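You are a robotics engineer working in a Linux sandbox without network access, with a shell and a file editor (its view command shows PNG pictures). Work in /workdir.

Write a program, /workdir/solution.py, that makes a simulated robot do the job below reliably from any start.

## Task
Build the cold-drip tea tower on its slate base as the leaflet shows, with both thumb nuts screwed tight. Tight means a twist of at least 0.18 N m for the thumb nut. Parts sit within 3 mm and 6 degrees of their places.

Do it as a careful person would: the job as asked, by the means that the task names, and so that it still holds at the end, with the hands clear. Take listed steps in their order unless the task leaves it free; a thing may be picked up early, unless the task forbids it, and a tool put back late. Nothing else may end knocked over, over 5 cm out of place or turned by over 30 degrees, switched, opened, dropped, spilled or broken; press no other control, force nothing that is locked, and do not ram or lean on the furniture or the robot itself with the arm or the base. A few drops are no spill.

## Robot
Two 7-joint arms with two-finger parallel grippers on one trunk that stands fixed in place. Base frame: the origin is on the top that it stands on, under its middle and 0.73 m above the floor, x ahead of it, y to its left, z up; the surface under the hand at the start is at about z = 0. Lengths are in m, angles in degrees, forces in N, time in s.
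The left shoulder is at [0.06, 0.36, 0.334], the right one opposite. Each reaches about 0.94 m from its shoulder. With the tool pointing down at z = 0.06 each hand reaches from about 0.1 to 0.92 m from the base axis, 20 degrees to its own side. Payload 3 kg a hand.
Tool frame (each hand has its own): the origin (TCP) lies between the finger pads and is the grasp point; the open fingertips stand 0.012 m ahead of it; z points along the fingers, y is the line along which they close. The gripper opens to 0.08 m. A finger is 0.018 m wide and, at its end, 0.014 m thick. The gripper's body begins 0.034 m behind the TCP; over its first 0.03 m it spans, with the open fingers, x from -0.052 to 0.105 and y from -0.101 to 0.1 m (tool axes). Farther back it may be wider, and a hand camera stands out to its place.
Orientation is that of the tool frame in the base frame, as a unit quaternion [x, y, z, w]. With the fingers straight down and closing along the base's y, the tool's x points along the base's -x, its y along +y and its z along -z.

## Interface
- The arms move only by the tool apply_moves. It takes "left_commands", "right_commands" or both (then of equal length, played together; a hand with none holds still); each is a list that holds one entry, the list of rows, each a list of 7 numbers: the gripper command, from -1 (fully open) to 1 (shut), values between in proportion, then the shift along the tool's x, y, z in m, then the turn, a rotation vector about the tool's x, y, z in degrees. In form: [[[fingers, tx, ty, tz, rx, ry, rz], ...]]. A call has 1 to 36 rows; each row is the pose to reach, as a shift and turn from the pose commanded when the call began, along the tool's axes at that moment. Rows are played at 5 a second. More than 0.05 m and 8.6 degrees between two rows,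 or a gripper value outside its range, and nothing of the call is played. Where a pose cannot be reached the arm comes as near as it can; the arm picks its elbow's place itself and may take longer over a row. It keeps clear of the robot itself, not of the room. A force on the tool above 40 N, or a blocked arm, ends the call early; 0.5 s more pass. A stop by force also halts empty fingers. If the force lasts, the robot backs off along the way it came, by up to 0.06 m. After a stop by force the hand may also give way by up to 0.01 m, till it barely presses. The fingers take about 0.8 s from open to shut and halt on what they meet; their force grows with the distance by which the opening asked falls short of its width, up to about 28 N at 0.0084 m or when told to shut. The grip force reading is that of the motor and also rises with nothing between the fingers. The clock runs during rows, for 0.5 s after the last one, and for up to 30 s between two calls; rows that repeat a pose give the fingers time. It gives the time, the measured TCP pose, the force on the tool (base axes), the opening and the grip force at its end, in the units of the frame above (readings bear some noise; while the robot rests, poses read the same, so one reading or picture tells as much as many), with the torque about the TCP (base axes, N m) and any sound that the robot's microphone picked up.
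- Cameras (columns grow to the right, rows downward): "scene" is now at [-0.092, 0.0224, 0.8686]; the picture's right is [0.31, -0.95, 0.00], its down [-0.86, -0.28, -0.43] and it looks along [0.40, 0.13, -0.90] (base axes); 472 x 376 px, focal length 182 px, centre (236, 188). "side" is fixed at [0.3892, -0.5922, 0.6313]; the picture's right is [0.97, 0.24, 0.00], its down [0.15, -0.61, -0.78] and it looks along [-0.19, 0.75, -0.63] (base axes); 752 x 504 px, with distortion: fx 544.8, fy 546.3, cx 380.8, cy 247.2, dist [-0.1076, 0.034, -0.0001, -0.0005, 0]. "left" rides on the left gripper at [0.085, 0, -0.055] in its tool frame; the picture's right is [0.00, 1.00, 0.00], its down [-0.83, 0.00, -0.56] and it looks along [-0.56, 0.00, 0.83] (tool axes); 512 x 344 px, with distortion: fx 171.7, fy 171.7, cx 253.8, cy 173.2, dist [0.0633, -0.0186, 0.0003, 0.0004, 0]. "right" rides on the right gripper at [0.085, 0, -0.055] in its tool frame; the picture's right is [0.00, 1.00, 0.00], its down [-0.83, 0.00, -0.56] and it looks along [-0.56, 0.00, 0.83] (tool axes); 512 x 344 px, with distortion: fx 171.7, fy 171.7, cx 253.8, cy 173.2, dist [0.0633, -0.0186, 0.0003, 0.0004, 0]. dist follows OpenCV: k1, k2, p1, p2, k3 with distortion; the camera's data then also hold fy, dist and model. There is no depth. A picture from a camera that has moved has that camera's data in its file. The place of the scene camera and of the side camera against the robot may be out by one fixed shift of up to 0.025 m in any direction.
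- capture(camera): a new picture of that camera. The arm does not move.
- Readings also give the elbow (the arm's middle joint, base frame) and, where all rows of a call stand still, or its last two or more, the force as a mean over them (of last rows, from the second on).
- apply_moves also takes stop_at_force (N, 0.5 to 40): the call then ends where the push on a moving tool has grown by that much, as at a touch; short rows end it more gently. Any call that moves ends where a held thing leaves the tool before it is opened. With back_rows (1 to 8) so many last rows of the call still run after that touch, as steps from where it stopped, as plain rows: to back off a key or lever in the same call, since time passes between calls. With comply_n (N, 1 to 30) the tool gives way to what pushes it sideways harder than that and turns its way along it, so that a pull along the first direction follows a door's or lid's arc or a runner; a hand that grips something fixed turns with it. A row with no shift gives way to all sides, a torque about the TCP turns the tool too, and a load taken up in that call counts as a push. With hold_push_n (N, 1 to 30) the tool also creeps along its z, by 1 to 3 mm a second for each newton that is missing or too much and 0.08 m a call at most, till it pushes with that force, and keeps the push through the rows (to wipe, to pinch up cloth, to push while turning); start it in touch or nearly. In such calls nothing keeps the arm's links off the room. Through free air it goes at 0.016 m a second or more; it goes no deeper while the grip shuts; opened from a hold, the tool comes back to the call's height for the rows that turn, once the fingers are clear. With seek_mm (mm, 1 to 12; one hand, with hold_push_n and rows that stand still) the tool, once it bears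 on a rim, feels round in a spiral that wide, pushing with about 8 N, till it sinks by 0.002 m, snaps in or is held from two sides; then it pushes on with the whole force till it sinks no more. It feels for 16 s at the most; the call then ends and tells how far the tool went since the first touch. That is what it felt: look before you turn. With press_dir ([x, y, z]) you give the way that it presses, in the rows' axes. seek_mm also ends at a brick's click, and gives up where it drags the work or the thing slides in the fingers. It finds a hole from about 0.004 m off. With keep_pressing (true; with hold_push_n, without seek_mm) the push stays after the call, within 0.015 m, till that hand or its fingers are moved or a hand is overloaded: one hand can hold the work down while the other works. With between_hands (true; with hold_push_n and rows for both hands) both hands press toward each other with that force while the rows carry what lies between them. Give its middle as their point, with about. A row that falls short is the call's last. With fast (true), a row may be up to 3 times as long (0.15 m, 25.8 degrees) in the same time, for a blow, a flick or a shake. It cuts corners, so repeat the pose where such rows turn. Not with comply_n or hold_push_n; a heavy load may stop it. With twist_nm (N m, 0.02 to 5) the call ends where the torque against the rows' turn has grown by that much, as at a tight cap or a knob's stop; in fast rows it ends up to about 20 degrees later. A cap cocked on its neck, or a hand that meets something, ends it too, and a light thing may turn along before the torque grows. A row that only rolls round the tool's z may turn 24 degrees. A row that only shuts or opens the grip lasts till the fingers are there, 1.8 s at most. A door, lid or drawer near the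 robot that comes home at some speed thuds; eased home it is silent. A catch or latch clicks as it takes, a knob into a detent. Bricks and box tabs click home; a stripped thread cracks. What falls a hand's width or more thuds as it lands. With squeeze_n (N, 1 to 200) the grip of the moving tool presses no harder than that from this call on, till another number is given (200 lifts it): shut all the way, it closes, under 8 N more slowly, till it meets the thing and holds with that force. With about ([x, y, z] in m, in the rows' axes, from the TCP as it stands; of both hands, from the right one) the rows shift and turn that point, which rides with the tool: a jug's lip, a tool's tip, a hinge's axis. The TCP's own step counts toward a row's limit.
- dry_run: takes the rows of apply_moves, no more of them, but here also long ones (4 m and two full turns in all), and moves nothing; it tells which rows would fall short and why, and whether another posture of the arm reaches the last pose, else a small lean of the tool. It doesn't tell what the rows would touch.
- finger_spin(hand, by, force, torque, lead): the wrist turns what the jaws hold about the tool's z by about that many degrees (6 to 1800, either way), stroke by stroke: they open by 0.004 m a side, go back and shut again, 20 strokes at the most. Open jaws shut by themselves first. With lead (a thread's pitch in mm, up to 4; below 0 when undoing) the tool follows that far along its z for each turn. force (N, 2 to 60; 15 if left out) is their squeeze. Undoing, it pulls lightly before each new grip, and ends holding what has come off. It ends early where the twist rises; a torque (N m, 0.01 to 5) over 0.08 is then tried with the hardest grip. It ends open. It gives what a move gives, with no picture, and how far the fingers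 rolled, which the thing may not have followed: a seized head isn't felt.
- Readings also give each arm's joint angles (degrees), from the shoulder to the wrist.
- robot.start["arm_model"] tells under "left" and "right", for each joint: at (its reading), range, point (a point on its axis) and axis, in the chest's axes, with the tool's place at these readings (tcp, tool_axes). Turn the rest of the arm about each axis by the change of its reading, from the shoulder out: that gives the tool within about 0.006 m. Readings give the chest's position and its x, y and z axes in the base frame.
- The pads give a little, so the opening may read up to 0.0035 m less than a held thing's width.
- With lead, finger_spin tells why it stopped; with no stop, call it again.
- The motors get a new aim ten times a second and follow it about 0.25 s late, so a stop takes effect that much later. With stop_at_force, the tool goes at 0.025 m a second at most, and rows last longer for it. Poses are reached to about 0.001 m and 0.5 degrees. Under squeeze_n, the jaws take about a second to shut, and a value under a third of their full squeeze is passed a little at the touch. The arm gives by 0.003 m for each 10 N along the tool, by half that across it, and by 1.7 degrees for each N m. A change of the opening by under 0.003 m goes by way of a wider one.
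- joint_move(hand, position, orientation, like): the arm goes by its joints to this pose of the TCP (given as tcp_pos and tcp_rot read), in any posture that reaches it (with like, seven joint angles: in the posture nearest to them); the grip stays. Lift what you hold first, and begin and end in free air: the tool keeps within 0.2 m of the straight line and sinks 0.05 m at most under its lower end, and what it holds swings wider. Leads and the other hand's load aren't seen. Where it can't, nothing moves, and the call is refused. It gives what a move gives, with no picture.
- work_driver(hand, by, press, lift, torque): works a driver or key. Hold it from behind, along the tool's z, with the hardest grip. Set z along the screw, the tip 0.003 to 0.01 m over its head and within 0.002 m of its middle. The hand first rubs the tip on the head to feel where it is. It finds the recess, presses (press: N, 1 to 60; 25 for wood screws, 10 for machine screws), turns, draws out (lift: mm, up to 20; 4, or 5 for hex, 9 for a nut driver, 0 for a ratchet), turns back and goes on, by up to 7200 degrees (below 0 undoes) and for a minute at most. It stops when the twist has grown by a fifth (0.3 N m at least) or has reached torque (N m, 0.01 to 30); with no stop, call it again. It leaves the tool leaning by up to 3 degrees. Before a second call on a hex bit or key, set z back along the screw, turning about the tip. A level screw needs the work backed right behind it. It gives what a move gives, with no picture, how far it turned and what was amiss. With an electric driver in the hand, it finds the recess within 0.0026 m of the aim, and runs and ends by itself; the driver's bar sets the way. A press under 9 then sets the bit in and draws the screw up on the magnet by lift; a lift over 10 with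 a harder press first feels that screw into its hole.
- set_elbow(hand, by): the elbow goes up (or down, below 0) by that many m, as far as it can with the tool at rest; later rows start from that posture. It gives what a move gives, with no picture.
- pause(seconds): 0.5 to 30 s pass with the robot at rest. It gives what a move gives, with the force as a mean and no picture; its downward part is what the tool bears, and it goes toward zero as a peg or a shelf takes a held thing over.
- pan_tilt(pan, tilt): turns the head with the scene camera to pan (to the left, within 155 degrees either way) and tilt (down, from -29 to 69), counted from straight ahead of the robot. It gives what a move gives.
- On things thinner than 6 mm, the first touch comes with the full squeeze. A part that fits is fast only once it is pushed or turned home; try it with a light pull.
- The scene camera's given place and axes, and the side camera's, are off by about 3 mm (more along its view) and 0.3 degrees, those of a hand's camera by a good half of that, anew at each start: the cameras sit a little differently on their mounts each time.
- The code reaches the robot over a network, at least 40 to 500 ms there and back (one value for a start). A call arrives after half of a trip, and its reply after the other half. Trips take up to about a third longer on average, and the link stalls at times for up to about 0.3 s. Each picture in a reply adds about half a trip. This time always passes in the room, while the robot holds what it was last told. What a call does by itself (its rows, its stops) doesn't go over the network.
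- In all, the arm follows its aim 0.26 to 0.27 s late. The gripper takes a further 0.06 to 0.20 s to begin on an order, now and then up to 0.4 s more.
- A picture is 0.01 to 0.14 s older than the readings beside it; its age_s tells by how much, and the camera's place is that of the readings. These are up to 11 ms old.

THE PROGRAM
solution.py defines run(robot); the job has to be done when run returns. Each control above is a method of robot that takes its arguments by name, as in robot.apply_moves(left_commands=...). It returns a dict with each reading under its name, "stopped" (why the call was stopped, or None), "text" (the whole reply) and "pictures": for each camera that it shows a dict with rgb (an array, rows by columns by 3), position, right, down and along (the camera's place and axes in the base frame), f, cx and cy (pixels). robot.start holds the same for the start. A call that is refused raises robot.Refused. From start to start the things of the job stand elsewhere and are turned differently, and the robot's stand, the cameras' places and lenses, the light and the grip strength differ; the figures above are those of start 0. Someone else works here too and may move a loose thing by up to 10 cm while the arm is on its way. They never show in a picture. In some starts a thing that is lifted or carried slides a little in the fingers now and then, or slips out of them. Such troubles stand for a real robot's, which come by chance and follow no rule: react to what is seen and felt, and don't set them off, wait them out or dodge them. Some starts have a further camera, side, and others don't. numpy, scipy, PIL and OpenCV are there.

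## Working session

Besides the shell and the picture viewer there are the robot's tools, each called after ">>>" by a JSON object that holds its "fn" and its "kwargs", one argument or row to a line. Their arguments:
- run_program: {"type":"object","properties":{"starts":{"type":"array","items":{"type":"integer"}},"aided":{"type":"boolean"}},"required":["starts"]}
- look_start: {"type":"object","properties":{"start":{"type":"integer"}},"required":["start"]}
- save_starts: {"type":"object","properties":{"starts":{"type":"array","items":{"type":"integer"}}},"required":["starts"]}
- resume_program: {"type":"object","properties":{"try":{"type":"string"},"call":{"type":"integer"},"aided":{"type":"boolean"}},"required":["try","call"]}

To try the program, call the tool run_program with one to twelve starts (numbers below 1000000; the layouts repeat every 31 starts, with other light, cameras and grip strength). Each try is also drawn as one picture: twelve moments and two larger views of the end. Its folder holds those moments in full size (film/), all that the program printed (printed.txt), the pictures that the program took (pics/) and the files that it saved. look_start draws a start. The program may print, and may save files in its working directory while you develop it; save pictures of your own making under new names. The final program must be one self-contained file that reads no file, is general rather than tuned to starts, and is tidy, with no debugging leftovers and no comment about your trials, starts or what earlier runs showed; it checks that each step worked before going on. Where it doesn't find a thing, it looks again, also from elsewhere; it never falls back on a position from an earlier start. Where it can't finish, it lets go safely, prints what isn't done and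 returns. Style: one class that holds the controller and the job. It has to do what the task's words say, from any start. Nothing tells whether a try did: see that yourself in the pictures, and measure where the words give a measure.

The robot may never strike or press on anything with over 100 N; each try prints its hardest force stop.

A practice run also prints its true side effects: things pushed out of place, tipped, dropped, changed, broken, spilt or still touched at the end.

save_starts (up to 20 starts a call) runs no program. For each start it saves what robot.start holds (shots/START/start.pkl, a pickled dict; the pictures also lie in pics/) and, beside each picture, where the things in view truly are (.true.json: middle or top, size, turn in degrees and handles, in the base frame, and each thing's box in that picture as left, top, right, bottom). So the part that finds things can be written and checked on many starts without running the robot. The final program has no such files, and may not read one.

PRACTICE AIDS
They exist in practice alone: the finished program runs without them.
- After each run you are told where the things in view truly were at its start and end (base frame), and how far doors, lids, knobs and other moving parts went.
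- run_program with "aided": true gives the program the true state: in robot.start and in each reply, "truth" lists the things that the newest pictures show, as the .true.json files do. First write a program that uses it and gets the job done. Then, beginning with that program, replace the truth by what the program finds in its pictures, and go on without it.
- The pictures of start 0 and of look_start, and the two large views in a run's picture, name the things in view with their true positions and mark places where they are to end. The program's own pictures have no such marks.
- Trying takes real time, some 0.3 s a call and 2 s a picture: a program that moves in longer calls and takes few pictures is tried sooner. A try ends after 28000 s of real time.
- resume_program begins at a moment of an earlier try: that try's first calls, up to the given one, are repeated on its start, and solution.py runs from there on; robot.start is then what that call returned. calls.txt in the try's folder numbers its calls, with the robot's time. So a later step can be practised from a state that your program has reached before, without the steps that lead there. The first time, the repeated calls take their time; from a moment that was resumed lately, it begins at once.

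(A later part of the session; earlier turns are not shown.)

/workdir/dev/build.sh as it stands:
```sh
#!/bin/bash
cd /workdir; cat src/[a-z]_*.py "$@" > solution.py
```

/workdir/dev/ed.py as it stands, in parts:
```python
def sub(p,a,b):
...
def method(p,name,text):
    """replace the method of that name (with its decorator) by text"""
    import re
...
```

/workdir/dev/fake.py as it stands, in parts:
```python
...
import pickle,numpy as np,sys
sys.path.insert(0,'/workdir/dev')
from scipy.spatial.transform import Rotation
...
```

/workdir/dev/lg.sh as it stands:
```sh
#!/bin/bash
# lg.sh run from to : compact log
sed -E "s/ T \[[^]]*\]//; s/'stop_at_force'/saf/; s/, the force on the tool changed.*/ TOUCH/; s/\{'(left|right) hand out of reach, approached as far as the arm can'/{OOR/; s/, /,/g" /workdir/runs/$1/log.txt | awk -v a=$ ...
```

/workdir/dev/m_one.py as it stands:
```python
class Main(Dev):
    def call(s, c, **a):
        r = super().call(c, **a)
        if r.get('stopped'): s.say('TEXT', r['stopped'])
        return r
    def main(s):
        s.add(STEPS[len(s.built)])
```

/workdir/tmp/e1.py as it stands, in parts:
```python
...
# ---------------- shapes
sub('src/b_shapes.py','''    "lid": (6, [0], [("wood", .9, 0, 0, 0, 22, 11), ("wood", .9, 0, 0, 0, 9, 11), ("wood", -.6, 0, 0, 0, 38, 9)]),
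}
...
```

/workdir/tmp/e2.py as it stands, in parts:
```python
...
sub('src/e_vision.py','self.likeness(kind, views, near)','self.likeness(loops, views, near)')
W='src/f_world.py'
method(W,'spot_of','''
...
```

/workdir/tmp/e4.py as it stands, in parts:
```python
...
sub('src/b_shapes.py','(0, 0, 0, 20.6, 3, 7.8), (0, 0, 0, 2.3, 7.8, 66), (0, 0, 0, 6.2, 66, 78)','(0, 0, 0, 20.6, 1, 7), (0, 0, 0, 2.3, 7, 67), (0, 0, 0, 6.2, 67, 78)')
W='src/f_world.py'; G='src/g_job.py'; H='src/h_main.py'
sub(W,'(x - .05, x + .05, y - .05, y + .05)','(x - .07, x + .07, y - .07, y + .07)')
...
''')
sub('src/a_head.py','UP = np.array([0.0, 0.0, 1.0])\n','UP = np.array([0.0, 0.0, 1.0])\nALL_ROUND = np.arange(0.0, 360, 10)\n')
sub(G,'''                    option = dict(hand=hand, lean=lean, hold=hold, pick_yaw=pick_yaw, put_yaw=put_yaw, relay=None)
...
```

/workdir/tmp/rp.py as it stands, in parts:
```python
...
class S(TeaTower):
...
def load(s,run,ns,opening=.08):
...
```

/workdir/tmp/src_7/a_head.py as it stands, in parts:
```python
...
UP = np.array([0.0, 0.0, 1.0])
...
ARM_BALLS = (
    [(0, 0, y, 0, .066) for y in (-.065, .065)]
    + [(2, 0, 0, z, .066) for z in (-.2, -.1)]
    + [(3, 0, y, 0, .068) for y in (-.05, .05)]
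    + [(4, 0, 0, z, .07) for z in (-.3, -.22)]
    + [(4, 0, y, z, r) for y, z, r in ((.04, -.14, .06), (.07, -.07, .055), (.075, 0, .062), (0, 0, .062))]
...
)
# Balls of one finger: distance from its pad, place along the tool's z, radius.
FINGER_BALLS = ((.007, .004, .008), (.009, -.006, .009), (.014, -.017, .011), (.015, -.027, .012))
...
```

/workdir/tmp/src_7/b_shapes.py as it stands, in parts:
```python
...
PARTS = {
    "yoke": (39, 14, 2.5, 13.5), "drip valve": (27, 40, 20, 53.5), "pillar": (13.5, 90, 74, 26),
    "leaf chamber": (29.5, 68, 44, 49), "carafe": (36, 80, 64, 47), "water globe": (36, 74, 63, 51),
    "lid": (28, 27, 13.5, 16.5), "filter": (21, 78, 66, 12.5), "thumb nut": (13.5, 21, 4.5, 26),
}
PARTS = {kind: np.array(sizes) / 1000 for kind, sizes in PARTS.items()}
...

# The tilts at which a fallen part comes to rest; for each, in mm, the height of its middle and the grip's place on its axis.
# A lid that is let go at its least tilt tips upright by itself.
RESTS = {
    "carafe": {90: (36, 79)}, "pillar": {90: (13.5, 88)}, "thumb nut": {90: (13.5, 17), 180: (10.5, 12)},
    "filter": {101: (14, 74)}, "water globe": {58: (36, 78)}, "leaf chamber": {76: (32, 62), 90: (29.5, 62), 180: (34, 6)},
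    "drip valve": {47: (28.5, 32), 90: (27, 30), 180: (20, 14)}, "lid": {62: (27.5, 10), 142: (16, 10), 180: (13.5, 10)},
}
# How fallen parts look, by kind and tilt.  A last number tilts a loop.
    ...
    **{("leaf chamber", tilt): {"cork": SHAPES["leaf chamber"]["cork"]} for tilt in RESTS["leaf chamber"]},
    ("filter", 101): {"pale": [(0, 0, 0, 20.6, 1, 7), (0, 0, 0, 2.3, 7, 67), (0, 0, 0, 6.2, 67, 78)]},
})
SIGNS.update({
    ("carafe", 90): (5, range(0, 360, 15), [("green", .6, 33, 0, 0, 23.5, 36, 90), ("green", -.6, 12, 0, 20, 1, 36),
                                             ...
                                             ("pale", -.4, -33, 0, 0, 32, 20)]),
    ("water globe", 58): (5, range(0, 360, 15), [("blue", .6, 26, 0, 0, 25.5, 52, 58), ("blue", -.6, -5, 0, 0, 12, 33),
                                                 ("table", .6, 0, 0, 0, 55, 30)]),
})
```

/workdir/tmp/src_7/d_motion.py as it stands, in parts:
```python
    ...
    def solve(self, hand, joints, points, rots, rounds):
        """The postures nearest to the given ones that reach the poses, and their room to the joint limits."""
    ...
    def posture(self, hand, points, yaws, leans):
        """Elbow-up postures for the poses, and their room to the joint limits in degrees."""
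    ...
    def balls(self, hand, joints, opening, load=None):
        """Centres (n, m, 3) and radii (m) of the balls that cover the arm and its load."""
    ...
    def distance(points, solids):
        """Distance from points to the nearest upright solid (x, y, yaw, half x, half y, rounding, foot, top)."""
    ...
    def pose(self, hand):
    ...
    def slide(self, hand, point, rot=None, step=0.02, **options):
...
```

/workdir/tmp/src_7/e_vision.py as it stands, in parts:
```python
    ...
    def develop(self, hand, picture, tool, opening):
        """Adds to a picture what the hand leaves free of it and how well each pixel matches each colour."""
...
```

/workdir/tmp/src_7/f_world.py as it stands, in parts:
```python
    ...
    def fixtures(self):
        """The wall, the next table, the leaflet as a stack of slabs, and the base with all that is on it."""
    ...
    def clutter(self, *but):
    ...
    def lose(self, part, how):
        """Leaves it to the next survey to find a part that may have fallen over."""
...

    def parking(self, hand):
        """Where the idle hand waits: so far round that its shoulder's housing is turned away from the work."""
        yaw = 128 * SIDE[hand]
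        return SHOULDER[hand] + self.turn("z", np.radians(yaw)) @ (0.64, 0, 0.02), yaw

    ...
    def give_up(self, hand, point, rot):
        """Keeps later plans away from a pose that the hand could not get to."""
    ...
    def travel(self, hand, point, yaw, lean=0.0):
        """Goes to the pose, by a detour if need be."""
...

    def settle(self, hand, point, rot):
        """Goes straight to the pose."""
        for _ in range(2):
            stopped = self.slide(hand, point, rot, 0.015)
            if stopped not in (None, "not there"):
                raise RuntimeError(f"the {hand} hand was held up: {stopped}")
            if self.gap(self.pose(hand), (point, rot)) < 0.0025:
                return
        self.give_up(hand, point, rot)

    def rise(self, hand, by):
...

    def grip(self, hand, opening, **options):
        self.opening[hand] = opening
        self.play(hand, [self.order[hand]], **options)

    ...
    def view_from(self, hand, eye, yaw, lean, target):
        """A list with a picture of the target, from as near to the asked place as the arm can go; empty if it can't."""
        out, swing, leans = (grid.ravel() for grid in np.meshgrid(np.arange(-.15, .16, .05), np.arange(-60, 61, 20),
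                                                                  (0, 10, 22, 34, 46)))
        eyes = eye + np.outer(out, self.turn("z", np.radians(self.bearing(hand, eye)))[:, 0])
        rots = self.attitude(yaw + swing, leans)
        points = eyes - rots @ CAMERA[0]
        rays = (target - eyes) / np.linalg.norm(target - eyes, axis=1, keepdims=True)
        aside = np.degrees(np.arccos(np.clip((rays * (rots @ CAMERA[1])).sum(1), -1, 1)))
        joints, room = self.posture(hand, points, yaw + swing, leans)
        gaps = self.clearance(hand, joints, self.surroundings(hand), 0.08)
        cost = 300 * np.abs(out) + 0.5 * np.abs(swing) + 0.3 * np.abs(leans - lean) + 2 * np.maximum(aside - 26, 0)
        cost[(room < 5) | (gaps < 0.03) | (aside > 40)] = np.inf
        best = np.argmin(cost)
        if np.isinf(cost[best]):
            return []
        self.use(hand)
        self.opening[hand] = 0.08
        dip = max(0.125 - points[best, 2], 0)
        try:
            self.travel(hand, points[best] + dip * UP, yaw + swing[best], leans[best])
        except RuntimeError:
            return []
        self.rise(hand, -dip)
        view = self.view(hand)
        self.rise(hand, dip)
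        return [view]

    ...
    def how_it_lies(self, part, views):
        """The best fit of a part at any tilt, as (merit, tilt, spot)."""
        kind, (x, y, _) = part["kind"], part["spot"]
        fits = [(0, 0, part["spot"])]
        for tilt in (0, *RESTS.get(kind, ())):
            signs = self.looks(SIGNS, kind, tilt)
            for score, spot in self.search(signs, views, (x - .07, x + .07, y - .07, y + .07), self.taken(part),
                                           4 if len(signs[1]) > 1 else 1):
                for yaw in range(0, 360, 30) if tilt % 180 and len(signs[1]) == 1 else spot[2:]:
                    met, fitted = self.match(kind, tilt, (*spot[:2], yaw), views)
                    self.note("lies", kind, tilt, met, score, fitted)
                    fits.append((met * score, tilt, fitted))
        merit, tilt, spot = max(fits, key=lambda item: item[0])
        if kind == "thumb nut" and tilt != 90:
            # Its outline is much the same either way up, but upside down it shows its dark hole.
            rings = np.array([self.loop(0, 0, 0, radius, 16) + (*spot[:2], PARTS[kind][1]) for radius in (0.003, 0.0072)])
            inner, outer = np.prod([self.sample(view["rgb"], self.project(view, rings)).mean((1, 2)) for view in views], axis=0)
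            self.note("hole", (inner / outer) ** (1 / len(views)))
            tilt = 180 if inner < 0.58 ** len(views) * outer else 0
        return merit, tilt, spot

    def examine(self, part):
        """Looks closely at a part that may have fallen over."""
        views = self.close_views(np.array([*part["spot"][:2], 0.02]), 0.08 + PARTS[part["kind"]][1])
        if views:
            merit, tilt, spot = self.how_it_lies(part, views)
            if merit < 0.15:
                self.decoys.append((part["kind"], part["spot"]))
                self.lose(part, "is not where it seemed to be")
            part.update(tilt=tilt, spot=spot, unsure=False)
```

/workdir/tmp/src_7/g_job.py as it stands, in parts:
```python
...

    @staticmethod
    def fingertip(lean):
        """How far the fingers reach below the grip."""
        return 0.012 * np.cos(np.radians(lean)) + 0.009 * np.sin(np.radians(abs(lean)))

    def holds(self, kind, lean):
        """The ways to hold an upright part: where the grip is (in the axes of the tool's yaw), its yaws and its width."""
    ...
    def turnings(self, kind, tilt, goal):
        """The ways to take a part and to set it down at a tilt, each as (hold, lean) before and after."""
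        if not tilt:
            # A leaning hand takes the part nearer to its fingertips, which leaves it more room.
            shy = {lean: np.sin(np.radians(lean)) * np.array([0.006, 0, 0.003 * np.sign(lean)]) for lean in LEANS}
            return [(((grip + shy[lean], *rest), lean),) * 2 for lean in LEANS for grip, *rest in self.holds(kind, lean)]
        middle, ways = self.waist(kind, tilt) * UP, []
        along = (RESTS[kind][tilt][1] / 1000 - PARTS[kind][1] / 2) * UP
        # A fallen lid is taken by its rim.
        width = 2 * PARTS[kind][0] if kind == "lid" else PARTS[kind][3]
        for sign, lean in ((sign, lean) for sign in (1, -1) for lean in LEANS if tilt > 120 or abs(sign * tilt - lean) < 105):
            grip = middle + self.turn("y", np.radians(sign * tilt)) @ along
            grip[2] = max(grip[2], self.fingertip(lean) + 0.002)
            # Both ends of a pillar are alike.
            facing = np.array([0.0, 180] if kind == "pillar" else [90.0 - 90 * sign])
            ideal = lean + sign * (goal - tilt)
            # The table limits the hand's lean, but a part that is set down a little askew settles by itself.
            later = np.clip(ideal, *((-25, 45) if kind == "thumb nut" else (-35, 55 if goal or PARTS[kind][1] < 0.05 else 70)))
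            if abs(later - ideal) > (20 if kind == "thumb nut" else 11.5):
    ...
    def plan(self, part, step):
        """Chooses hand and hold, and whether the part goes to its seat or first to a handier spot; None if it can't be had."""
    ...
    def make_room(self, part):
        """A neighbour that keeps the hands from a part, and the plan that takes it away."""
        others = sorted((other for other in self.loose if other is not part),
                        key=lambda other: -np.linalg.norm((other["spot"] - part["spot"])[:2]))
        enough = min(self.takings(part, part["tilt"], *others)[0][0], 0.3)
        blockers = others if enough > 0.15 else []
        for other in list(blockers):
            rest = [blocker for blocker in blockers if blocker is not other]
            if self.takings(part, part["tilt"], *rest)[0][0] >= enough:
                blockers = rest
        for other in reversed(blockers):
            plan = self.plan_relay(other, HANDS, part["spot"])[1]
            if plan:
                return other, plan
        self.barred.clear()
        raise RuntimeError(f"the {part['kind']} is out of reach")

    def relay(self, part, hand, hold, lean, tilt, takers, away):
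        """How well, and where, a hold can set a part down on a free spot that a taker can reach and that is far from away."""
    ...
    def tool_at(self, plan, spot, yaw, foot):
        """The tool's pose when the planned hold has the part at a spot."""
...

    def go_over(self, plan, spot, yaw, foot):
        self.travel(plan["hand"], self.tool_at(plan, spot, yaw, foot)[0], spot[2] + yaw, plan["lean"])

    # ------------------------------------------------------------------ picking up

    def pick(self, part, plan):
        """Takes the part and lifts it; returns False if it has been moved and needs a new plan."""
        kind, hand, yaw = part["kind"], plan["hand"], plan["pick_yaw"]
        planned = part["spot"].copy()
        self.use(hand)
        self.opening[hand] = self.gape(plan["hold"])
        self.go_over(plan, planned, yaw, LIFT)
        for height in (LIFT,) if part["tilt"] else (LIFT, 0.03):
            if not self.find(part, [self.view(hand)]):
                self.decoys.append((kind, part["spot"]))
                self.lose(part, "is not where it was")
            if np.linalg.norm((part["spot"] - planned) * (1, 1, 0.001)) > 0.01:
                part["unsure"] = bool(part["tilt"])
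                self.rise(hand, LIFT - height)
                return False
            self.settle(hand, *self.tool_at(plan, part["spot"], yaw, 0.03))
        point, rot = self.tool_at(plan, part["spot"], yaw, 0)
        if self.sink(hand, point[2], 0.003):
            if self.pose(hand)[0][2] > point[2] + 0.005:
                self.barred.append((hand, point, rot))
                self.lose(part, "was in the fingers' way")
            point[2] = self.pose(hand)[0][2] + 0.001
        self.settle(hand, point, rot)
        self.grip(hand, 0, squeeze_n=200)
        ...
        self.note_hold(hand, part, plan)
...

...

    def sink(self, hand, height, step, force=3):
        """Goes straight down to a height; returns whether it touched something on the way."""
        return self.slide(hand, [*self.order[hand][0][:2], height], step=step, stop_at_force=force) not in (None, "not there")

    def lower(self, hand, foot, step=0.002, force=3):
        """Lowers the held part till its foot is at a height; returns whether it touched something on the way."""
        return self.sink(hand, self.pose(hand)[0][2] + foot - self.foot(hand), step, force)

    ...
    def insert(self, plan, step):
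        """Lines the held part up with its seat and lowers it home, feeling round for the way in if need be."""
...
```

```bash
cd /workdir && W=170 dev/lg.sh 040_start123 445 640 | grep -E "PLAN|SETBACK|MARK|EXAMINED|PLACED" | head -20; echo; W=170 dev/lg.sh 036_start92 285 420 | grep -E "PLAN|SETBACK|MARK|EXAMINED|PLACED|^ 29" | head -24; grep -n "" runs/046_start1022/calls.txt | sed -n 165,175p | cut -c1-200
```

```text
 466  876.4 MARK ===== ('thumb nut',-0.07,0.139,0.131)
 469  882.5 EXAMINED thumb nut 0 [ 0.058   0.229  -0.0515] err [1.0,0.0] z [0.0,0.021] tilt 0
 469  882.5 PLAN left lean 55 yaws 230.0 None relay [array([ 0.26,-0.06, 0.  ]),0,55,np.float64(240.0)] at [58.0,229.0] 0
 487  955.5 SETBACK the left hand did not get through
 487  955.5 MARK recover
 514 1028.8 MARK ===== ('thumb nut',-0.07,0.139,0.131)
 514 1028.8 PLAN left lean 50 yaws 280.0 None relay [array([0.3 ,0.24,0.  ]),0,50,np.float64(10.0)] at [56.6,229.4] 0
 541 1111.7 MARK ===== ('thumb nut',-0.07,0.139,0.131)
 541 1111.7 PLAN right lean 0 yaws 120.0 70.0 relay None at [300.0,240.0] 0
 555 1154.7 SETBACK the thumb nut slipped out of the fingers
 555 1154.7 MARK recover
 586 1244.6 MARK ===== ('thumb nut',-0.07,0.139,0.131)
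 596 1264.2 EXAMINED thumb nut 0 [0.3011 0.2392 0.2316] err [1.1,0.2] z [0.0,0.021] tilt 0
 596 1264.2 PLAN right lean 0 yaws 120.0 70.0 relay None at [301.1,239.2] 0
 638 1315.3 PLACED thumb nut [-0.4,0.3] [0.131,0.152] tilt 0 yaw -119.0 6.0
 638 1315.3 MARK screw

 289  645.6 PLACED yoke [0.0,0.0] [0.11,0.124] tilt 0 yaw -174.0 6.0
 289  645.6 MARK ===== ('thumb nut',-0.07,0.139,0.131)
 289  645.6 PLAN right lean -30 yaws 110.0 None relay [array([ 0.44,-0.36, 0.  ]),0,-30,np.float64(130.0)] at [57.8,233.7] 0
 290  654.0     r 21r  p [59.2,228.5,123.1] [110.1,-30.3] F [-1.1,-0.2,0.4] w 0.0458 0.1 q [52,29,30,134,-36,-6,2]  
 290  654.0 LEG [0.0588 0.2308 0.1209] 110.0 -30 19 None
 291  654.0 SEEN thumb nut 0.012 0.9625 0.8696
 291  654.0 FIND thumb nut True moved [-1.6,-4.5] err [-0.8,0.2] z [0.0,0.021] tilt 0
 292  655.7     r 5r  p [57.0,226.4,49.3] [110.1,-30.2] F [0.8,0.6,0.1] w 0.0458 0.1 q [69,37,13,130,-33,-15,1]  
 293  655.7 SEEN thumb nut 0.012 0.9023 0.5797
 293  655.7 FIND thumb nut True moved [0.0,0.2] err [-0.8,0.4] z [0.0,0.021] tilt 0
 294  656.6     r 1r  p [57.0,226.4,49.5] [110.1,-30.2] F [0.2,-0.1,0.2] w 0.0458 0.1 q [69,37,13,130,-32,-15,1]  
 295  658.2     r 10r {saf: 3} p [57.5,227.4,39.2] [110.1,-30.2] F [0.2,0.2,0.0] w 0.0458 0.0 q [70,39,12,130,-32,-16,0] stopped in row 6 (right hand): the arm was blocke
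 295  658.2 SETBACK the thumb nut was in the fingers' way
 295  658.2 MARK recover
 296  660.4     r 8r  p [57.4,227.7,158.7] [110.1,-30.1] F [0.7,0.3,0.5] w 0.0458 0.0 q [44,25,40,135,-33,-1,0]  {'stops so far': 1}
 297  671.1     r 36r  p [564.9,-612.5,282.9] [-19.0,-12.1] F [-0.2,0.0,-0.5] w 0.0458 0.1 q [-42,1,15,129,2,38,-10]  {'stops so far': 1}
 298  677.1     r 27r  p [-57.9,-903.3,358.9] [-102.3,-0.3] F [-0.6,-0.3,0.5] w 0.0458 0.1 q [-75,0,-28,114,0,65,0]  {'stops so far': 1}
 298  677.1 LEG [-0.06 -0.9   0.36] -102.5288 0.0 61 None
 299  678.4     r joint_move  p [-59.6,-899.8,359.6] [-102.2,-0.3] F [0.5,-0.2,0.8] w 0.0458 0.1 q [-75,0,-28,115,0,65,0]  {'stops so far': 1}
 322  730.6 MARK ===== ('thumb nut',-0.07,0.139,0.131)
 339  763.2 EXAMINED thumb nut 0 [0.0564 0.2292 0.    ] err [-0.6,0.2] z [0.0,0.021] tilt 0
 339  763.2 PLAN right lean -25 yaws 110.0 None relay [array([0.22,0.24,0.  ]),0,-25,np.float64(190.0)] at [56.4,229.2] 0
 344  773.7 SETBACK the right hand did not get through
 344  773.7 MARK recover
165:165 362.3 s apply_moves
166:166 362.5 s capture
167:167 371.9 s apply_moves
168:168 372.4 s capture
169:169 374.4 s apply_moves
170:170 374.6 s capture
171:171 375.9 s apply_moves
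172:172 378.3 s apply_moves
173:173 380.7 s apply_moves
174:174 391.1 s apply_moves
175:175 399.1 s apply_moves
```

```bash
cd /workdir && cat > tmp/e.py <<'E'
import sys; sys.path.insert(0,'/workdir/dev')
from ed import *
sub('src/b_shapes.py','''# The tilts at which a fallen part comes to rest; for each, in mm, the height of its middle and the grip's place on its axis.
# A lid that is let go at its least tilt tips upright by itself.
RESTS = {
    "carafe": {90: (36, 79)}, "pillar": {90: (13.5, 88)}, "thumb nut": {90: (13.5, 17), 180: (10.5, 12)},
    "filter": {101: (14, 74)}, "water globe": {58: (36, 78)}, "leaf chamber": {76: (32, 62), 90: (29.5, 62), 180: (34, 6)},
    "drip valve": {47: (28.5, 32), 90: (27, 30), 180: (20, 14)}, "lid": {62: (27.5, 10), 142: (16, 10), 180: (13.5, 10)},
}''','''# The tilts at which a fallen part comes to rest; for each, in mm, the height of its middle, the grip's place on its axis
# and its width there.  A lid let go at 62 degrees, or a globe at 90, tips on by itself.
RESTS = {
    "carafe": {90: (36, 79, 47)}, "pillar": {90: (13.5, 88, 26)}, "filter": {101: (14, 74, 12.5)},
    "thumb nut": {90: (13.5, 17, 26), 180: (10.5, 12, 26)},
    "water globe": {58: (36, 78, 51), 90: (36, 78, 51), 180: (37, -4, 41)},
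    "leaf chamber": {76: (32, 62, 49), 90: (29.5, 62, 49), 180: (34, 6, 49)},
    "drip valve": {47: (28.5, 32, 53.5), 90: (27, 30, 53.5), 180: (20, 14, 53.5)},
    "lid": {62: (27.5, 10, 56), 142: (16, 10, 56), 180: (13.5, 10, 56)},
}''')
sub('src/b_shapes.py','''(0, 0, 0, 6.2, 67, 78)]},
''','''(0, 0, 0, 6.2, 67, 78)]},
    ("water globe", 180): {"dark": [(0, 0, 0, 20.5, 0, 9)]},
''')
sub('src/b_shapes.py','''("table", .6, 0, 0, 0, 55, 30)]),
''','''("table", .6, 0, 0, 0, 55, 30), ("blue", -.25, 26, 0, 0, 48, 52)]),
    ("water globe", 180): (4, [0], [("dark", .6, 0, 0, 0, 19.5, 68), ("dark", .6, 0, 0, 0, 24, 5), ("dark", -.9, 0, 0, 0, 9, 68),
                                    ("table", .7, 0, 0, 0, 9, 68), ("dark", -.9, 0, 0, 0, 48, 37), ("blue", -.5, 0, 0, 0, 25, 68)]),
''')
sub('src/g_job.py','''        along = (RESTS[kind][tilt][1] / 1000 - PARTS[kind][1] / 2) * UP
        # A fallen lid is taken by its rim.
        width = 2 * PARTS[kind][0] if kind == "lid" else PARTS[kind][3]
''','''        along, width = (RESTS[kind][tilt][1] / 1000 - PARTS[kind][1] / 2) * UP, RESTS[kind][tilt][2] / 1000
''')
sub('src/g_job.py','''        self.barred.clear()
        raise RuntimeError(f"the {part['kind']} is out of reach")''','''        self.barred.clear()
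        if part["tilt"]:
            self.doubt(part, "seems to lie out of reach")
        raise RuntimeError(f"the {part['kind']} is out of reach")''')
sub('src/g_job.py','''                self.decoys.append((kind, part["spot"]))
                self.lose(part, "is not where it was")''','''                self.doubt(part, "is not where it was")''')
sub('src/f_world.py','''                self.decoys.append((part["kind"], part["spot"]))
                self.lose(part, "is not where it seemed to be")''','''                self.doubt(part, "is not where it seemed to be")''')
sub('src/f_world.py','''    def parking(self, hand):''','''    def doubt(self, part, how):
        """Has the next survey look for a part elsewhere first."""
        self.decoys.append((part["kind"], part["spot"]))
        self.lose(part, how)

    def parking(self, hand):''')
sub('src/f_world.py','''    def settle(self, hand, point, rot):
        """Goes straight to the pose."""
''','''    def mind_arm(self, hand, point, rot):
        """Gives a pose nearby up if forearm or wrist, in the posture that they have taken, would brush against something."""
        joints, _ = self.solve(hand, self.joints(hand)[None], point[None], rot[None], 6)
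        centres, radii = self.balls(hand, joints, 0)
        if (self.distance(centres[0, FOREARM], self.fixtures() + self.clutter()) - radii[FOREARM]).min() < 0.004:
            self.give_up(hand, point, rot)

    def settle(self, hand, point, rot):
        """Goes straight to the pose."""
        self.mind_arm(hand, point, rot)
''')
sub('src/a_head.py','''# Balls of one finger''','''FOREARM = [i for i, ball in enumerate(ARM_BALLS) if 3 <= ball[0] <= 5]
# Balls of one finger''')
method('src/g_job.py','sink','')
sub('src/f_world.py','''    def grip(self, hand''','''    def sink(self, hand, height, step, force=3):
        """Goes straight down to a height; returns whether it touched something on the way."""
        point = np.array([*self.order[hand][0][:2], height])
        self.mind_arm(hand, point, self.order[hand][1])
        return self.slide(hand, point, step=step, stop_at_force=force) not in (None, "not there")

    def grip(self, hand''')
sub('src/f_world.py','''leans[best])
        except RuntimeError:
            return []
        self.rise(hand, -dip)
''','''leans[best])
            if dip:
                self.sink(hand, points[best, 2], 0.005)
        except RuntimeError:
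            return []
''')
sub('src/f_world.py','''        merit, tilt, spot = max(fits, key=lambda item: item[0])
''','''        merit, tilt, spot = max(fits, key=lambda item: item[0] * (0.96 if item[1] % 180 else 1))
''')
E
python3 tmp/e.py; grep -n -A4 "putting down" src/g_job.py; cd tmp; cat > t10.py <<'E'
from rp import *
import base64,os
s=S(R); s.quiet=('lies','hole')
NAME={'globe lid':'lid'}
def dv(d):
    d=dict(d); d['rgb']=cv2.imdecode(d['rgb'],1); h=d['cam']; return s.develop(h,d,d[h+'_pose'],d[h+'_w'])
class Q(S):
    def note(s,*a):
        if a[0]=='lies': s.best[a[2]]=max(s.best.get(a[2],(0,)),(round(float(a[3]*a[4]),2),round(float(a[3]),2)))
s=Q(R)
for run in sys.argv[2:]:
    sh=pickle.load(open(f'/workdir/runs/{run}/shots.pkl','rb')); i=0
    while i<len(sh):
        d=sh[i]; i+=1
        if 'close_views' not in d.get('who',()) and 'examine' not in d.get('who',()): continue
        g=[d]
        if i<len(sh) and sh[i]['who']==d['who']: g.append(sh[i]); i+=1
        s.__dict__.update(d['belief']); aim=d['position']+np.array(d['along'])*.1
        ts=[t for t in d['truth'] or [] if NAME.get(t['name'],t['name'])==sys.argv[1] and t['foot_top_z'][0]<.003 and np.linalg.norm((aim-t['centre'])[:2])<.1]
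        if not ts: continue
        t=min(ts,key=lambda t:np.linalg.norm((aim-t['centre'])[:2])); c=np.array(t['centre'])*(1,1,0)
        s.loose=[p for p in s.loose if np.linalg.norm((p['spot']-c)[:2])>.04 and (not p['tilt'] or p['tilt'] in RESTS[p['kind']])]; s.best={}
        m,tilt,spot=s.how_it_lies(dict(kind=sys.argv[1],spot=c,tilt=0),[dv(x) for x in g])
        print(run,i,len(g),'true',t['tilt'],'->',tilt,1000*(spot-c)[:2],s.best,flush=True)
E
OMP_NUM_THREADS=1 python3 t10.py "water globe" 047_start1019 028_start8 029_start8 024_start4 024_start8 & OMP_NUM_THREADS=1 python3 t10.py "thumb nut" 027_start4 038_start5 038_start75 038_start89 040_start106 040_start117 040_start123 036_start92 > o2.txt; wait; cat o2.txt
```

```text
260:    # ------------------------------------------------------------------ putting down
261-
262-    def lower(self, hand, foot, step=0.002, force=3):
263-        """Lowers the held part till its foot is at a height; returns whether it touched something on the way."""
264-        return self.sink(hand, self.pose(hand)[0][2] + foot - self.foot(hand), step, force)
047_start1019 2 2 true 180 -> 180 [0.013 0.407] {0: (0.02, 0.14), 58: (0.05, 0.2), 90: (0.05, 0.34), 180: (0.34, 0.59)}
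028_start8 8 2 true 58 -> 58 [-21.605 -25.16 ] {0: (0.02, 0.07), 58: (0.13, 0.19), 90: (0.09, 0.27), 180: (0.03, 0.1)}
028_start8 17 2 true 58 -> 58 [-0.305 -1.62 ] {0: (0.06, 0.13), 58: (0.65, 0.93), 90: (0.13, 0.3), 180: (0.1, 0.22)}
028_start8 26 2 true 58 -> 58 [-0.31  -1.701] {0: (0.05, 0.12), 58: (0.65, 0.94), 90: (0.12, 0.27), 180: (0.1, 0.21)}
028_start8 35 2 true 58 -> 58 [-0.278 -1.782] {0: (0.06, 0.13), 58: (0.66, 0.95), 90: (0.11, 0.25), 180: (0.1, 0.22)}
028_start8 44 2 true 58 -> 58 [-0.517 -1.65 ] {0: (0.06, 0.13), 58: (0.64, 0.92), 90: (0.13, 0.28), 180: (0.09, 0.22)}
028_start8 53 2 true 58 -> 58 [-0.343 -1.76 ] {0: (0.06, 0.13), 58: (0.66, 0.94), 90: (0.12, 0.28), 180: (0.12, 0.24)}
028_start8 62 2 true 58 -> 58 [-0.57  -1.675] {0: (0.05, 0.12), 58: (0.63, 0.91), 90: (0.13, 0.28), 180: (0.12, 0.23)}
029_start8 8 2 true 58 -> 58 [-0.357 -1.437] {0: (0.06, 0.13), 58: (0.65, 0.94), 90: (0.13, 0.29), 180: (0.12, 0.25)}
029_start8 12 2 true 0 -> 0 [-0.876 -1.137] {0: (0.53, 0.74), 58: (0.18, 0.33), 90: (0.21, 0.3), 180: (0.12, 0.23)}
027_start4 58 2 true 180 -> 180 [1.18  1.162] {0: (0.63, 0.68), 90: (0.48, 0.52), 180: (0.6, 0.64)}
027_start4 62 2 true 90 -> 90 [ 0.897 -0.18 ] {0: (0.35, 0.37), 90: (0.76, 0.82), 180: (0.36, 0.39)}
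027_start4 66 2 true 0 -> 0 [ 1.182 -0.384] {0: (0.83, 0.89), 90: (0.48, 0.52), 180: (0.46, 0.49)}
027_start4 76 2 true 180 -> 180 [ 1.102 -0.226] {0: (0.66, 0.71), 90: (0.5, 0.54), 180: (0.75, 0.81)}
027_start4 80 2 true 90 -> 90 [1.135 0.062] {0: (0.45, 0.48), 90: (0.81, 0.87), 180: (0.41, 0.45)}
027_start4 84 2 true 0 -> 0 [0.468 0.193] {0: (0.89, 0.95), 90: (0.47, 0.5), 180: (0.6, 0.64)}
038_start5 24 2 true 90 -> 90 [-0.165 -0.823] {0: (0.37, 0.4), 90: (0.65, 0.69), 180: (0.39, 0.42)}
038_start5 28 2 true 0 -> 0 [-0.059 -0.071] {0: (0.88, 0.95), 90: (0.48, 0.52), 180: (0.78, 0.84)}
038_start5 44 2 true 90 -> 90 [ 0.777 -0.392] {0: (0.35, 0.38), 90: (0.69, 0.74), 180: (0.3, 0.32)}
038_start5 48 2 true 0 -> 0 [ 0.469 -0.671] {0: (0.83, 0.89), 90: (0.48, 0.51), 180: (0.56, 0.6)}
038_start75 24 2 true 90 -> 90 [0.822 0.202] {0: (0.34, 0.36), 90: (0.69, 0.74), 180: (0.32, 0.34)}
038_start75 28 2 true 0 -> 0 [ 0.616 -0.229] {0: (0.91, 0.98), 90: (0.49, 0.53), 180: (0.65, 0.7)}
038_start89 24 2 true 90 -> 90 [-0.139  1.051] {0: (0.34, 0.36), 90: (0.63, 0.68), 180: (0.28, 0.3)}
038_start89 28 2 true 0 -> 0 [-0.035  0.474] {0: (0.86, 0.93), 90: (0.55, 0.59), 180: (0.8, 0.86)}
038_start89 44 2 true 0 -> 0 [ 0.102 -0.032] {0: (0.64, 0.75), 90: (0.38, 0.44), 180: (0.43, 0.51)}
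038_start89 48 2 true 0 -> 0 [0.351 0.112] {0: (0.62, 0.71), 90: (0.38, 0.44), 180: (0.57, 0.66)}
040_start106 57 2 true 180 -> 180 [0.526 0.995] {0: (0.52, 0.56), 90: (0.36, 0.39), 180: (0.74, 0.8)}
040_start106 64 2 true 90 -> 90 [ 0.109 -0.972] {0: (0.39, 0.41), 90: (0.78, 0.84), 180: (0.43, 0.46)}
040_start106 68 2 true 0 -> 0 [ 0.615 -0.515] {0: (0.91, 0.97), 90: (0.53, 0.57), 180: (0.77, 0.83)}
040_start117 96 2 true 90 -> 90 [-1.597  0.709] {0: (0.53, 0.58), 90: (0.82, 0.89), 180: (0.57, 0.62)}
040_start117 100 2 true 0 -> 0 [-1.188 -0.271] {0: (0.79, 0.85), 90: (0.53, 0.57), 180: (0.62, 0.66)}
040_start117 111 2 true 90 -> 90 [-1.506  0.111] {0: (0.39, 0.41), 90: (0.78, 0.84), 180: (0.44, 0.47)}
040_start117 115 2 true 0 -> 0 [-0.245  0.215] {0: (0.67, 0.72), 90: (0.45, 0.49), 180: (0.45, 0.48)}
040_start123 116 2 true 0 -> 0 [1.052 0.174] {0: (0.84, 0.9), 90: (0.46, 0.49), 180: (0.62, 0.67)}
```

```bash
cd /workdir && sed -i 's/(0.96 if item\[1\] % 180 else 1)/(0.9 if item[1] % 180 else 1)/' src/f_world.py && dev/build.sh dev/harness.py tmp/st1019.py
```

```text
(no output)
```

>>> {"fn": "resume_program", "kwargs": {
  "try": "046_start1019",
  "call": 518,
  "aided": true
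}}

```text
start 1019: the program ran to its end; ended at 1857 s after 209 calls; force stops 0; side effects: none; picture: runs/049_start1019/film.png
truly, at the start (base frame, m): slate base middle [0.264, 0.238, 0.07], turned 172.0 degrees; carafe middle [0.211, 0.5, 0.04], turned -94.0 degrees; pillar middle [0.214, 0.398, 0.045], turned 5.0 degrees; pillar middle [0.466, 0.197, 0.045], turned 65.0 degrees; yoke middle [0.417, 0.438, 0.007], turned -86.0 degrees; leaf chamber middle [0.272, 0.592, 0.034], turned 179.0 degrees; filter middle [0.318, 0.036, 0.039], turned -98.0 degrees; drip valve middle [0.475, -0.053, 0.02], turned 87.0 degrees; water globe middle [0.456, 0.033, 0.037], turned 81.0 degrees; globe lid middle [0.357, -0.193, 0.014], turned -150.0 degrees; thumb nut middle [0.336, 0.429, 0.011], turned -26.0 degrees; thumb nut middle [0.228, 0.037, 0.011], turned 73.0 degrees; leaflet middle [0.64, 0.19, 0.133], turned -93.0 degrees
truly, at the end (base frame, m): slate base middle [0.262, 0.236, 0.07], turned 172.0 degrees; carafe middle [0.263, 0.237, 0.06], turned -150.0 degrees; pillar middle [0.193, 0.246, 0.065], turned 26.0 degrees; pillar middle [0.332, 0.226, 0.065], turned 7.0 degrees; yoke middle [0.262, 0.236, 0.117], turned 172.0 degrees; leaf chamber middle [0.262, 0.235, 0.138], turned 78.0 degrees; drip valve middle [0.263, 0.235, 0.184], turned -91.0 degrees; water globe middle [0.262, 0.235, 0.231], turned 54.0 degrees; globe lid middle [0.262, 0.236, 0.274], turned -108.0 degrees; thumb nut middle [0.332, 0.227, 0.134], turned -81.0 degrees; thumb nut middle [0.193, 0.246, 0.134], turned -31.0 degrees
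Setback: the water globe is not where it seemed to be
The tower is built and both thumb nuts are tight.
built 11 cpu 22
```

```bash
cd /workdir && W=200 dev/lg.sh 049_start1019 | grep -E "PLAN|SETBACK|MARK|EXAMINED|PLACED|STOCK w|TRUTH|FIND" | head -40; dev/build.sh dev/harness.py tmp/st1022.py
```

```text
   0 1361.0 MARK recover
  31 1447.5 STOCK water globe 180 0.6491 [0.4795 0.1317 0.    ]
  31 1447.5 TRUTH [('water globe',[0.479,0.13,0.037],180)]
  31 1447.5 MARK ===== ('water globe',0,0.204,0.194)
  47 1501.4 EXAMINED water globe 180 [0.479  0.1304 0.9135] err [-0.0,0.4] z [0.0,0.074] tilt 180
  47 1501.4 PLAN right lean -25 yaws 30.0 None relay [array([ 0.54,-0.36,45.  ]),90,np.int64(55),np.float64(180.0)] at [479.0,130.4] 180
  57 1540.6 FIND water globe True moved [1.4,-1.2] err [1.4,-0.8] z [0.0,0.074] tilt 180
  70 1572.7 MARK ===== ('water globe',0,0.204,0.194)
  80 1588.5 EXAMINED water globe 58 [ 0.5345 -0.3506 45.589 ] err [-1.5,14.4] z [-0.007,0.078] tilt 90
  80 1588.5 PLAN right lean 15 yaws 0.0 None relay [array([ 0.54,-0.36, 0.  ]),0,np.int64(-35),np.float64(60.0)] at [534.5,-350.6] 58
  83 1592.0 FIND water globe True moved [3.2,-13.3] err [1.7,1.1] z [-0.007,0.078] tilt 90
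  83 1592.0 MARK ===== ('water globe',0,0.204,0.194)
  93 1608.4 SETBACK the water globe is not where it seemed to be
  93 1608.4 MARK recover
 123 1691.8 STOCK water globe 58 0.8176 [  0.5717  -0.3096 240.0058]
 123 1691.8 TRUTH [('water globe',[0.536,-0.365,0.035],90)]
 123 1691.8 MARK ===== ('water globe',0,0.204,0.194)
 133 1714.5 EXAMINED water globe 90 [ 0.5362 -0.3656 47.1566] err [0.2,-0.6] z [-0.007,0.078] tilt 90
 133 1714.5 PLAN right lean 45 yaws 0.0 None relay [array([ 0.54,-0.36, 0.  ]),0,np.int64(-35),np.float64(60.0)] at [536.2,-365.6] 90
 136 1719.0 FIND water globe True moved [-0.4,0.2] err [-0.3,-0.5] z [-0.007,0.078] tilt 90
 148 1744.4 MARK ===== ('water globe',0,0.204,0.194)
 158 1761.1 EXAMINED water globe 0 [ 0.538  -0.3657 -0.1988] err [1.0,-0.7] z [0.0,0.074] tilt 0
 158 1761.1 PLAN right lean 0 yaws 0.0 260.0 relay None at [538.0,-365.7] 0
 161 1765.7 FIND water globe True moved [0.1,0.1] err [1.1,-0.7] z [0.0,0.074] tilt 0
 163 1767.6 FIND water globe True moved [0.3,-0.1] err [1.4,-0.8] z [0.0,0.074] tilt 0
 181 1798.6 PLACED water globe [0.0,-1.0] [0.194,0.268] tilt 0 yaw 54.0 172.0
 181 1798.6 MARK ===== ('lid',0,0.268,0.261)
 181 1798.6 PLAN right lean 15 yaws 30.0 260.0 relay None at [356.7,-192.8] 0
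 184 1805.5 FIND lid True moved [1.1,-1.1] err [0.7,-1.0] z [0.0,0.027] tilt 0
 186 1807.4 FIND lid True moved [0.2,-0.1] err [0.9,-1.0] z [0.0,0.027] tilt 0
 204 1836.0 PLACED lid [0.0,0.0] [0.261,0.288] tilt 0 yaw -108.0 172.0
```

>>> {"fn": "resume_program", "kwargs": {
  "try": "046_start1022",
  "call": 166,
  "aided": true
}}

```text
start 1022: the program ran to its end; ended at 1404 s after 365 calls; force stops 0; side effects: none; picture: runs/050_start1022/film.png
truly, at the start (base frame, m): slate base middle [0.242, 0.077, 0.07], turned 6.0 degrees; carafe middle [0.284, 0.343, 0.04], turned 154.0 degrees; pillar middle [0.261, 0.185, 0.045], turned 38.0 degrees; pillar middle [0.186, -0.068, 0.045], turned 24.0 degrees; yoke middle [0.437, 0.326, 0.007], turned -75.0 degrees; leaf chamber middle [0.227, 0.471, 0.034], turned -82.0 degrees; filter middle [0.48, 0.145, 0.039], turned -142.0 degrees; drip valve middle [0.357, -0.258, 0.02], turned -5.0 degrees; water globe middle [0.458, -0.172, 0.037], turned 88.0 degrees; globe lid middle [0.46, -0.061, 0.014], turned 164.0 degrees; thumb nut middle [0.057, 0.229, 0.011], turned -169.0 degrees; thumb nut middle [0.341, -0.069, 0.011], turned 166.0 degrees; leaflet middle [0.632, 0.11, 0.133], turned -90.0 degrees
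truly, at the end (base frame, m): slate base middle [0.24, 0.076, 0.07], turned 5.0 degrees; carafe middle [0.241, 0.076, 0.06], turned 69.0 degrees; pillar middle [0.31, 0.083, 0.065], turned -26.0 degrees; pillar middle [0.171, 0.069, 0.065], turned -20.0 degrees; yoke middle [0.24, 0.076, 0.117], turned -175.0 degrees; leaf chamber middle [0.241, 0.076, 0.138], turned -97.0 degrees; filter middle [0.239, 0.076, 0.148], turned -97.0 degrees; drip valve middle [0.24, 0.076, 0.184], turned 30.0 degrees; water globe middle [0.24, 0.076, 0.231], turned 123.0 degrees; globe lid middle [0.241, 0.076, 0.274], turned -130.0 degrees; thumb nut middle [0.31, 0.082, 0.134], turned -98.0 degrees; thumb nut middle [0.171, 0.07, 0.134], turned -106.0 degrees
The tower is built and both thumb nuts are tight.
built 11 cpu 18
```

```bash
cd /workdir; W=170 dev/lg.sh 050_start1022 0 14 | head -40
```

```text
   0  362.5 MARK recover
   1  365.1     r 8r  p [238.7,109.2,303.7] [5.8,-0.1] F [0.0,0.4,0.5] w 0.0801 0.0 q [67,-6,2,130,0,56,63]  
   2  373.2     r 36r  p [524.6,-698.7,332.1] [-65.5,0.1] F [-0.5,-0.4,1.3] w 0.0801 0.1 q [13,7,-51,113,7,63,25]  
   3  380.8     r 34r  p [-333.1,-865.6,357.9] [-127.9,-0.3] F [-0.7,0.5,0.1] w 0.0801 0.0 q [-74,31,-67,94,29,75,-18]  
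   3  380.8 LEG [-0.334  -0.8643  0.354 ] -128.0 0.0 68 None
   4  382.7     r joint_move  p [-334.0,-864.1,353.9] [-128.0,0.3] F [-0.5,-0.3,0.9] w 0.0801 0.1 q [-97,18,-36,94,11,71,-7]  
   5  384.6     r joint_move  p [-334.2,-864.2,354.2] [-127.9,0.0] F [-0.4,0.5,-1.1] w 0.0801 0.0 q [-124,15,-4,95,1,70,-1]  
   6  392.6     l 36r  p [501.5,536.9,329.9] [15.1,29.9] F [-0.4,0.0,-1.1] w 0.0801 0.0 q [-63,9,45,108,-7,96,0]  
   7  395.0     l 8r  p [508.9,420.9,325.6] [-0.0,33.9] F [0.3,0.0,0.1] w 0.0801 0.0 q [-57,9,54,110,-8,98,0]  
   7  395.0 LEG [0.5097 0.42   0.3269] 0 34 42 None
   8  397.6     l joint_move  p [509.7,419.9,327.2] [0.1,33.8] F [0.1,0.2,0.4] w 0.0801 0.1 q [-6,6,0,110,-3,98,-6]  
  10  401.1     l 11r  p [290.0,450.0,326.0] [0.1,33.8] F [0.5,0.7,0.2] w 0.0801 0.0 q [-10,-32,-4,149,-9,96,-11]  
  10  401.1 LEG [0.2897 0.45   0.3269] 0 34 9 None
  11  402.2     l joint_move  p [289.9,450.1,327.0] [0.1,33.8] F [-0.4,0.0,0.4] w 0.0801 0.1 q [-15,-32,1,149,-8,96,-13]  
  13  407.3     l 18r  p [228.8,72.5,327.2] [-44.9,33.9] F [0.1,-0.2,-0.6] w 0.0801 0.0 q [16,-19,37,134,13,96,0]  
  13  407.3 LEG [0.2281 0.0719 0.3269] -45 34 16 None
  14  409.5     l joint_move  p [227.9,71.6,326.9] [-45.1,33.8] F [-0.2,0.0,-0.5] w 0.0801 0.0 q [57,-15,-1,134,6,94,10]  
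```

```bash
cd /workdir && W=170 dev/lg.sh 050_start1022 28 62 | grep -v -E "LEG|SEEN" | head -44
```

```text
  29  454.6     r 13r  p [227.0,-122.4,327.4] [45.2,33.9] F [-0.6,-0.6,0.1] w 0.0801 0.1 q [34,-24,17,141,8,96,1]  
  30  456.1     r joint_move  p [227.7,-122.0,326.6] [45.2,33.9] F [-0.2,-0.1,0.8] w 0.0801 0.1 q [51,-22,1,141,4,95,6]  
  31  456.1 STOCK missing True leaflet [ 0.6326  0.1299 -0.1588] base [0.2413 0.0774 6.1295] [('drip valve',[359.4,-257.3],0),('leaf chamber',[229.3,473.9],0),('water glo
  31  456.1 TRUTH []
  31  456.1 MARK ===== ('thumb nut',-0.07,0.139,0.131)
  31  456.1 PLAN right lean -30 yaws 110.0 None relay [array([ 0.44,-0.36, 0.  ]),0,-30,np.float64(130.0)] at [60.3,230.7] 0
  32  467.7     r 36r  p [61.1,227.3,305.6] [110.2,-30.1] F [-0.6,0.8,-0.5] w 0.0462 0.1 q [71,-1,19,133,29,21,-44]  
  33  470.1     r 8r  p [60.8,226.7,121.1] [110.2,-30.1] F [-0.3,-0.5,-0.4] w 0.0462 0.0 q [62,26,33,132,44,-5,-67]  
  34  471.6     r joint_move  p [61.5,228.0,121.0] [110.2,-30.1] F [-0.4,0.7,-0.2] w 0.0462 0.0 q [60,27,34,134,36,-5,-59]  
  35  471.6 FIND thumb nut True moved [-3.1,-1.3] err [0.1,0.4] z [0.0,0.021] tilt 0
  36  473.8     r 5r  p [58.4,225.9,51.0] [110.2,-30.1] F [0.3,0.7,0.5] w 0.0462 0.1 q [58,40,35,131,32,-15,-61]  
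  37  473.8 FIND thumb nut True moved [0.5,0.2] err [0.7,0.6] z [0.0,0.021] tilt 0
  38  475.3     r 1r  p [58.3,225.8,50.9] [110.0,-30.1] F [1.0,-1.2,0.7] w 0.0462 0.1 q [58,40,35,131,32,-15,-61]  
  39  478.1     r 10r {saf: 3} p [59.0,227.2,21.1] [110.2,-30.1] F [-0.4,0.0,0.1] w 0.0462 0.0 q [58,45,34,128,29,-17,-62]  
  40  479.1     r 1r  p [58.9,227.0,21.3] [110.0,-30.1] F [-0.3,-0.6,-0.2] w 0.0462 0.2 q [58,45,34,128,29,-17,-62]  
  41  481.0     r 1r {'squeeze_n': 200} p [58.9,227.1,21.3] [110.2,-30.1] F [-0.8,0.2,0.1] w 0.0261 24.4 q [58,45,34,128,29,-17,-62]  
  43  483.7     r 7r  p [58.6,226.6,119.9] [110.0,-30.0] F [-0.2,0.2,-1.2] w 0.0261 25.8 q [59,27,34,134,33,-6,-57]  
  44  494.1     r 36r  p [462.9,-227.0,179.9] [125.9,-30.1] F [-0.7,0.3,-1.5] w 0.0261 25.0 q [-11,1,20,141,32,56,-139]  
  45  498.1     r 16r  p [442.3,-362.2,121.0] [129.9,-29.9] F [-0.1,0.6,-0.7] w 0.0261 25.1 q [-19,8,11,144,23,54,-155]  
  46  499.5     r joint_move  p [442.3,-362.2,121.0] [129.9,-29.9] F [0.0,0.2,-1.5] w 0.0261 24.7 q [-13,7,5,144,24,54,-156]  
  47  503.5     r 16r {saf: 3} p [441.4,-361.8,41.0] [129.9,-29.9] F [-0.7,-0.7,-0.5] w 0.0261 24.7 q [-10,20,3,142,28,44,-161]  
  48  506.7     r 13r {saf: 3} p [442.4,-362.8,21.1] [129.9,-29.9] F [0.4,-0.5,-0.1] w 0.0261 24.8 q [-10,24,4,141,29,42,-162] stopped in row 12 (right hand): the force o
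  49  508.1     r 1r  p [442.3,-362.7,21.1] [129.9,-29.9] F [0.3,0.2,-0.3] w 0.0402 0.0 q [-10,24,4,141,29,42,-162]  
  50  510.3     r 7r  p [441.7,-362.4,120.7] [129.9,-29.9] F [-0.7,-0.1,-1.1] w 0.0402 0.1 q [-10,7,3,144,24,54,-156]  
  50  510.3 MARK ===== ('thumb nut',-0.07,0.139,0.131)
  50  510.3 PLAN right lean 0 yaws 330.0 70.0 relay None at [343.2,-64.5] 0
  51  518.1     r 34r  p [343.0,-64.6,117.0] [-29.7,0.0] F [0.5,0.0,0.0] w 0.0465 0.1 q [-12,5,56,155,-10,23,83]  
  52  520.9     r joint_move  p [343.5,-64.5,117.0] [-29.9,0.0] F [0.7,-0.6,0.1] w 0.0465 0.0 q [32,3,13,155,-2,23,77]  
  53  520.9 FIND thumb nut True moved [-2.2,-3.0] err [-0.1,1.5] z [0.0,0.021] tilt 0
  54  523.1     r 5r  p [341.3,-68.6,45.8] [-29.9,0.0] F [0.0,0.1,-0.4] w 0.0465 0.1 q [36,16,8,153,-12,11,84]  
  55  523.1 FIND thumb nut True moved [-0.3,0.1] err [-0.4,1.6] z [0.0,0.021] tilt 0
  56  524.5     r 1r  p [340.0,-68.0,46.9] [-29.9,0.0] F [-0.3,0.0,0.8] w 0.0465 0.2 q [36,16,8,154,-12,11,85]  
  57  527.4     r 10r {saf: 3} p [341.2,-67.5,17.0] [-29.9,0.0] F [0.3,-0.7,0.3] w 0.0465 0.0 q [39,22,4,152,-14,7,86]  
  58  528.4     r 1r  p [341.0,-67.5,17.1] [-29.9,0.0] F [-0.3,-0.4,0.7] w 0.0465 0.2 q [39,22,4,152,-14,7,86]  
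  59  529.8     r 1r {'squeeze_n': 200} p [341.0,-67.5,17.1] [-29.9,0.0] F [0.3,-0.5,0.6] w 0.0261 25.3 q [39,22,4,152,-14,7,86]  
  61  532.4     r 7r  p [338.7,-67.3,116.7] [-29.9,-0.0] F [0.1,-1.2,-1.0] w 0.0261 24.7 q [32,2,14,156,-1,23,77]  
  62  538.1     r 24r  p [171.7,70.1,180.8] [75.9,-0.1] F [-0.5,0.4,-0.1] w 0.0261 25.0 q [52,-3,24,148,2,35,-2]  
```

```bash
cd /workdir && cat > tmp/e.py <<'E'
import sys; sys.path.insert(0,'/workdir/dev')
from ed import *
method('src/g_job.py','go_over','''
    def go_over(self, plan, spot, yaw, foot):
        hand, point = plan["hand"], self.tool_at(plan, spot, yaw, foot)[0]
        attitude = np.array([spot[2] + yaw, plan["lean"]])
        self.travel(hand, point, *attitude)
        if np.abs(self.posture(hand, point[None], *attitude[:, None])[0] - self.joints(hand)).max() > 0.6:
            # Higher up, the wrist has the room to turn the way that was planned.
            self.travel(hand, point + 0.15 * UP, *attitude)
            self.travel(hand, point, *attitude)
''')
method('src/g_job.py','goals','''
    @staticmethod
    def goals(kind, tilt):
        """The tilts at which a part may be set down, best first: nearer to upright by one turn of the hand, or as it is."""
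        return (min(rest for rest in (0, *RESTS[kind]) if rest > tilt - 103), tilt) if tilt else (0,)
''')
sub('src/b_shapes.py','90: (36, 78, 51), 180: (37, -4, 41)}','90: (35, 78, 51), 117: (39, 78, 51), 180: (37, -4, 41)}')
sub('src/b_shapes.py','A lid let go at 62 degrees, or a globe at 90, tips on by itself.','A lid that is let go at its least tilt tips upright by itself.')
sub('src/b_shapes.py','''    ("water globe", 58): (5, range(0, 360, 15), [("blue", .6, 26, 0, 0, 25.5, 52, 58), ("blue", -.6, -5, 0, 0, 12, 33),
                                                 ("table", .6, 0, 0, 0, 55, 30), ("blue", -.25, 26, 0, 0, 48, 52)]),
''','''    **{("water globe", tilt): (5, range(0, 360, 15), [
        ("blue", .6, x, 0, 0, 25.5, z, tilt), ("blue", -.6, -5, 0, 0, 12, 33), ("table", .6, 0, 0, 0, 55, 30),
        ("blue", -.25, x, 0, 0, 48, z)]) for tilt, x, z in ((58, 26, 52), (90, 31, 35), (117, 28, 25))},
''')
E
python3 tmp/e.py; dev/build.sh dev/harness.py dev/m_one.py tmp/st1022.py
```

```text
(no output)
```

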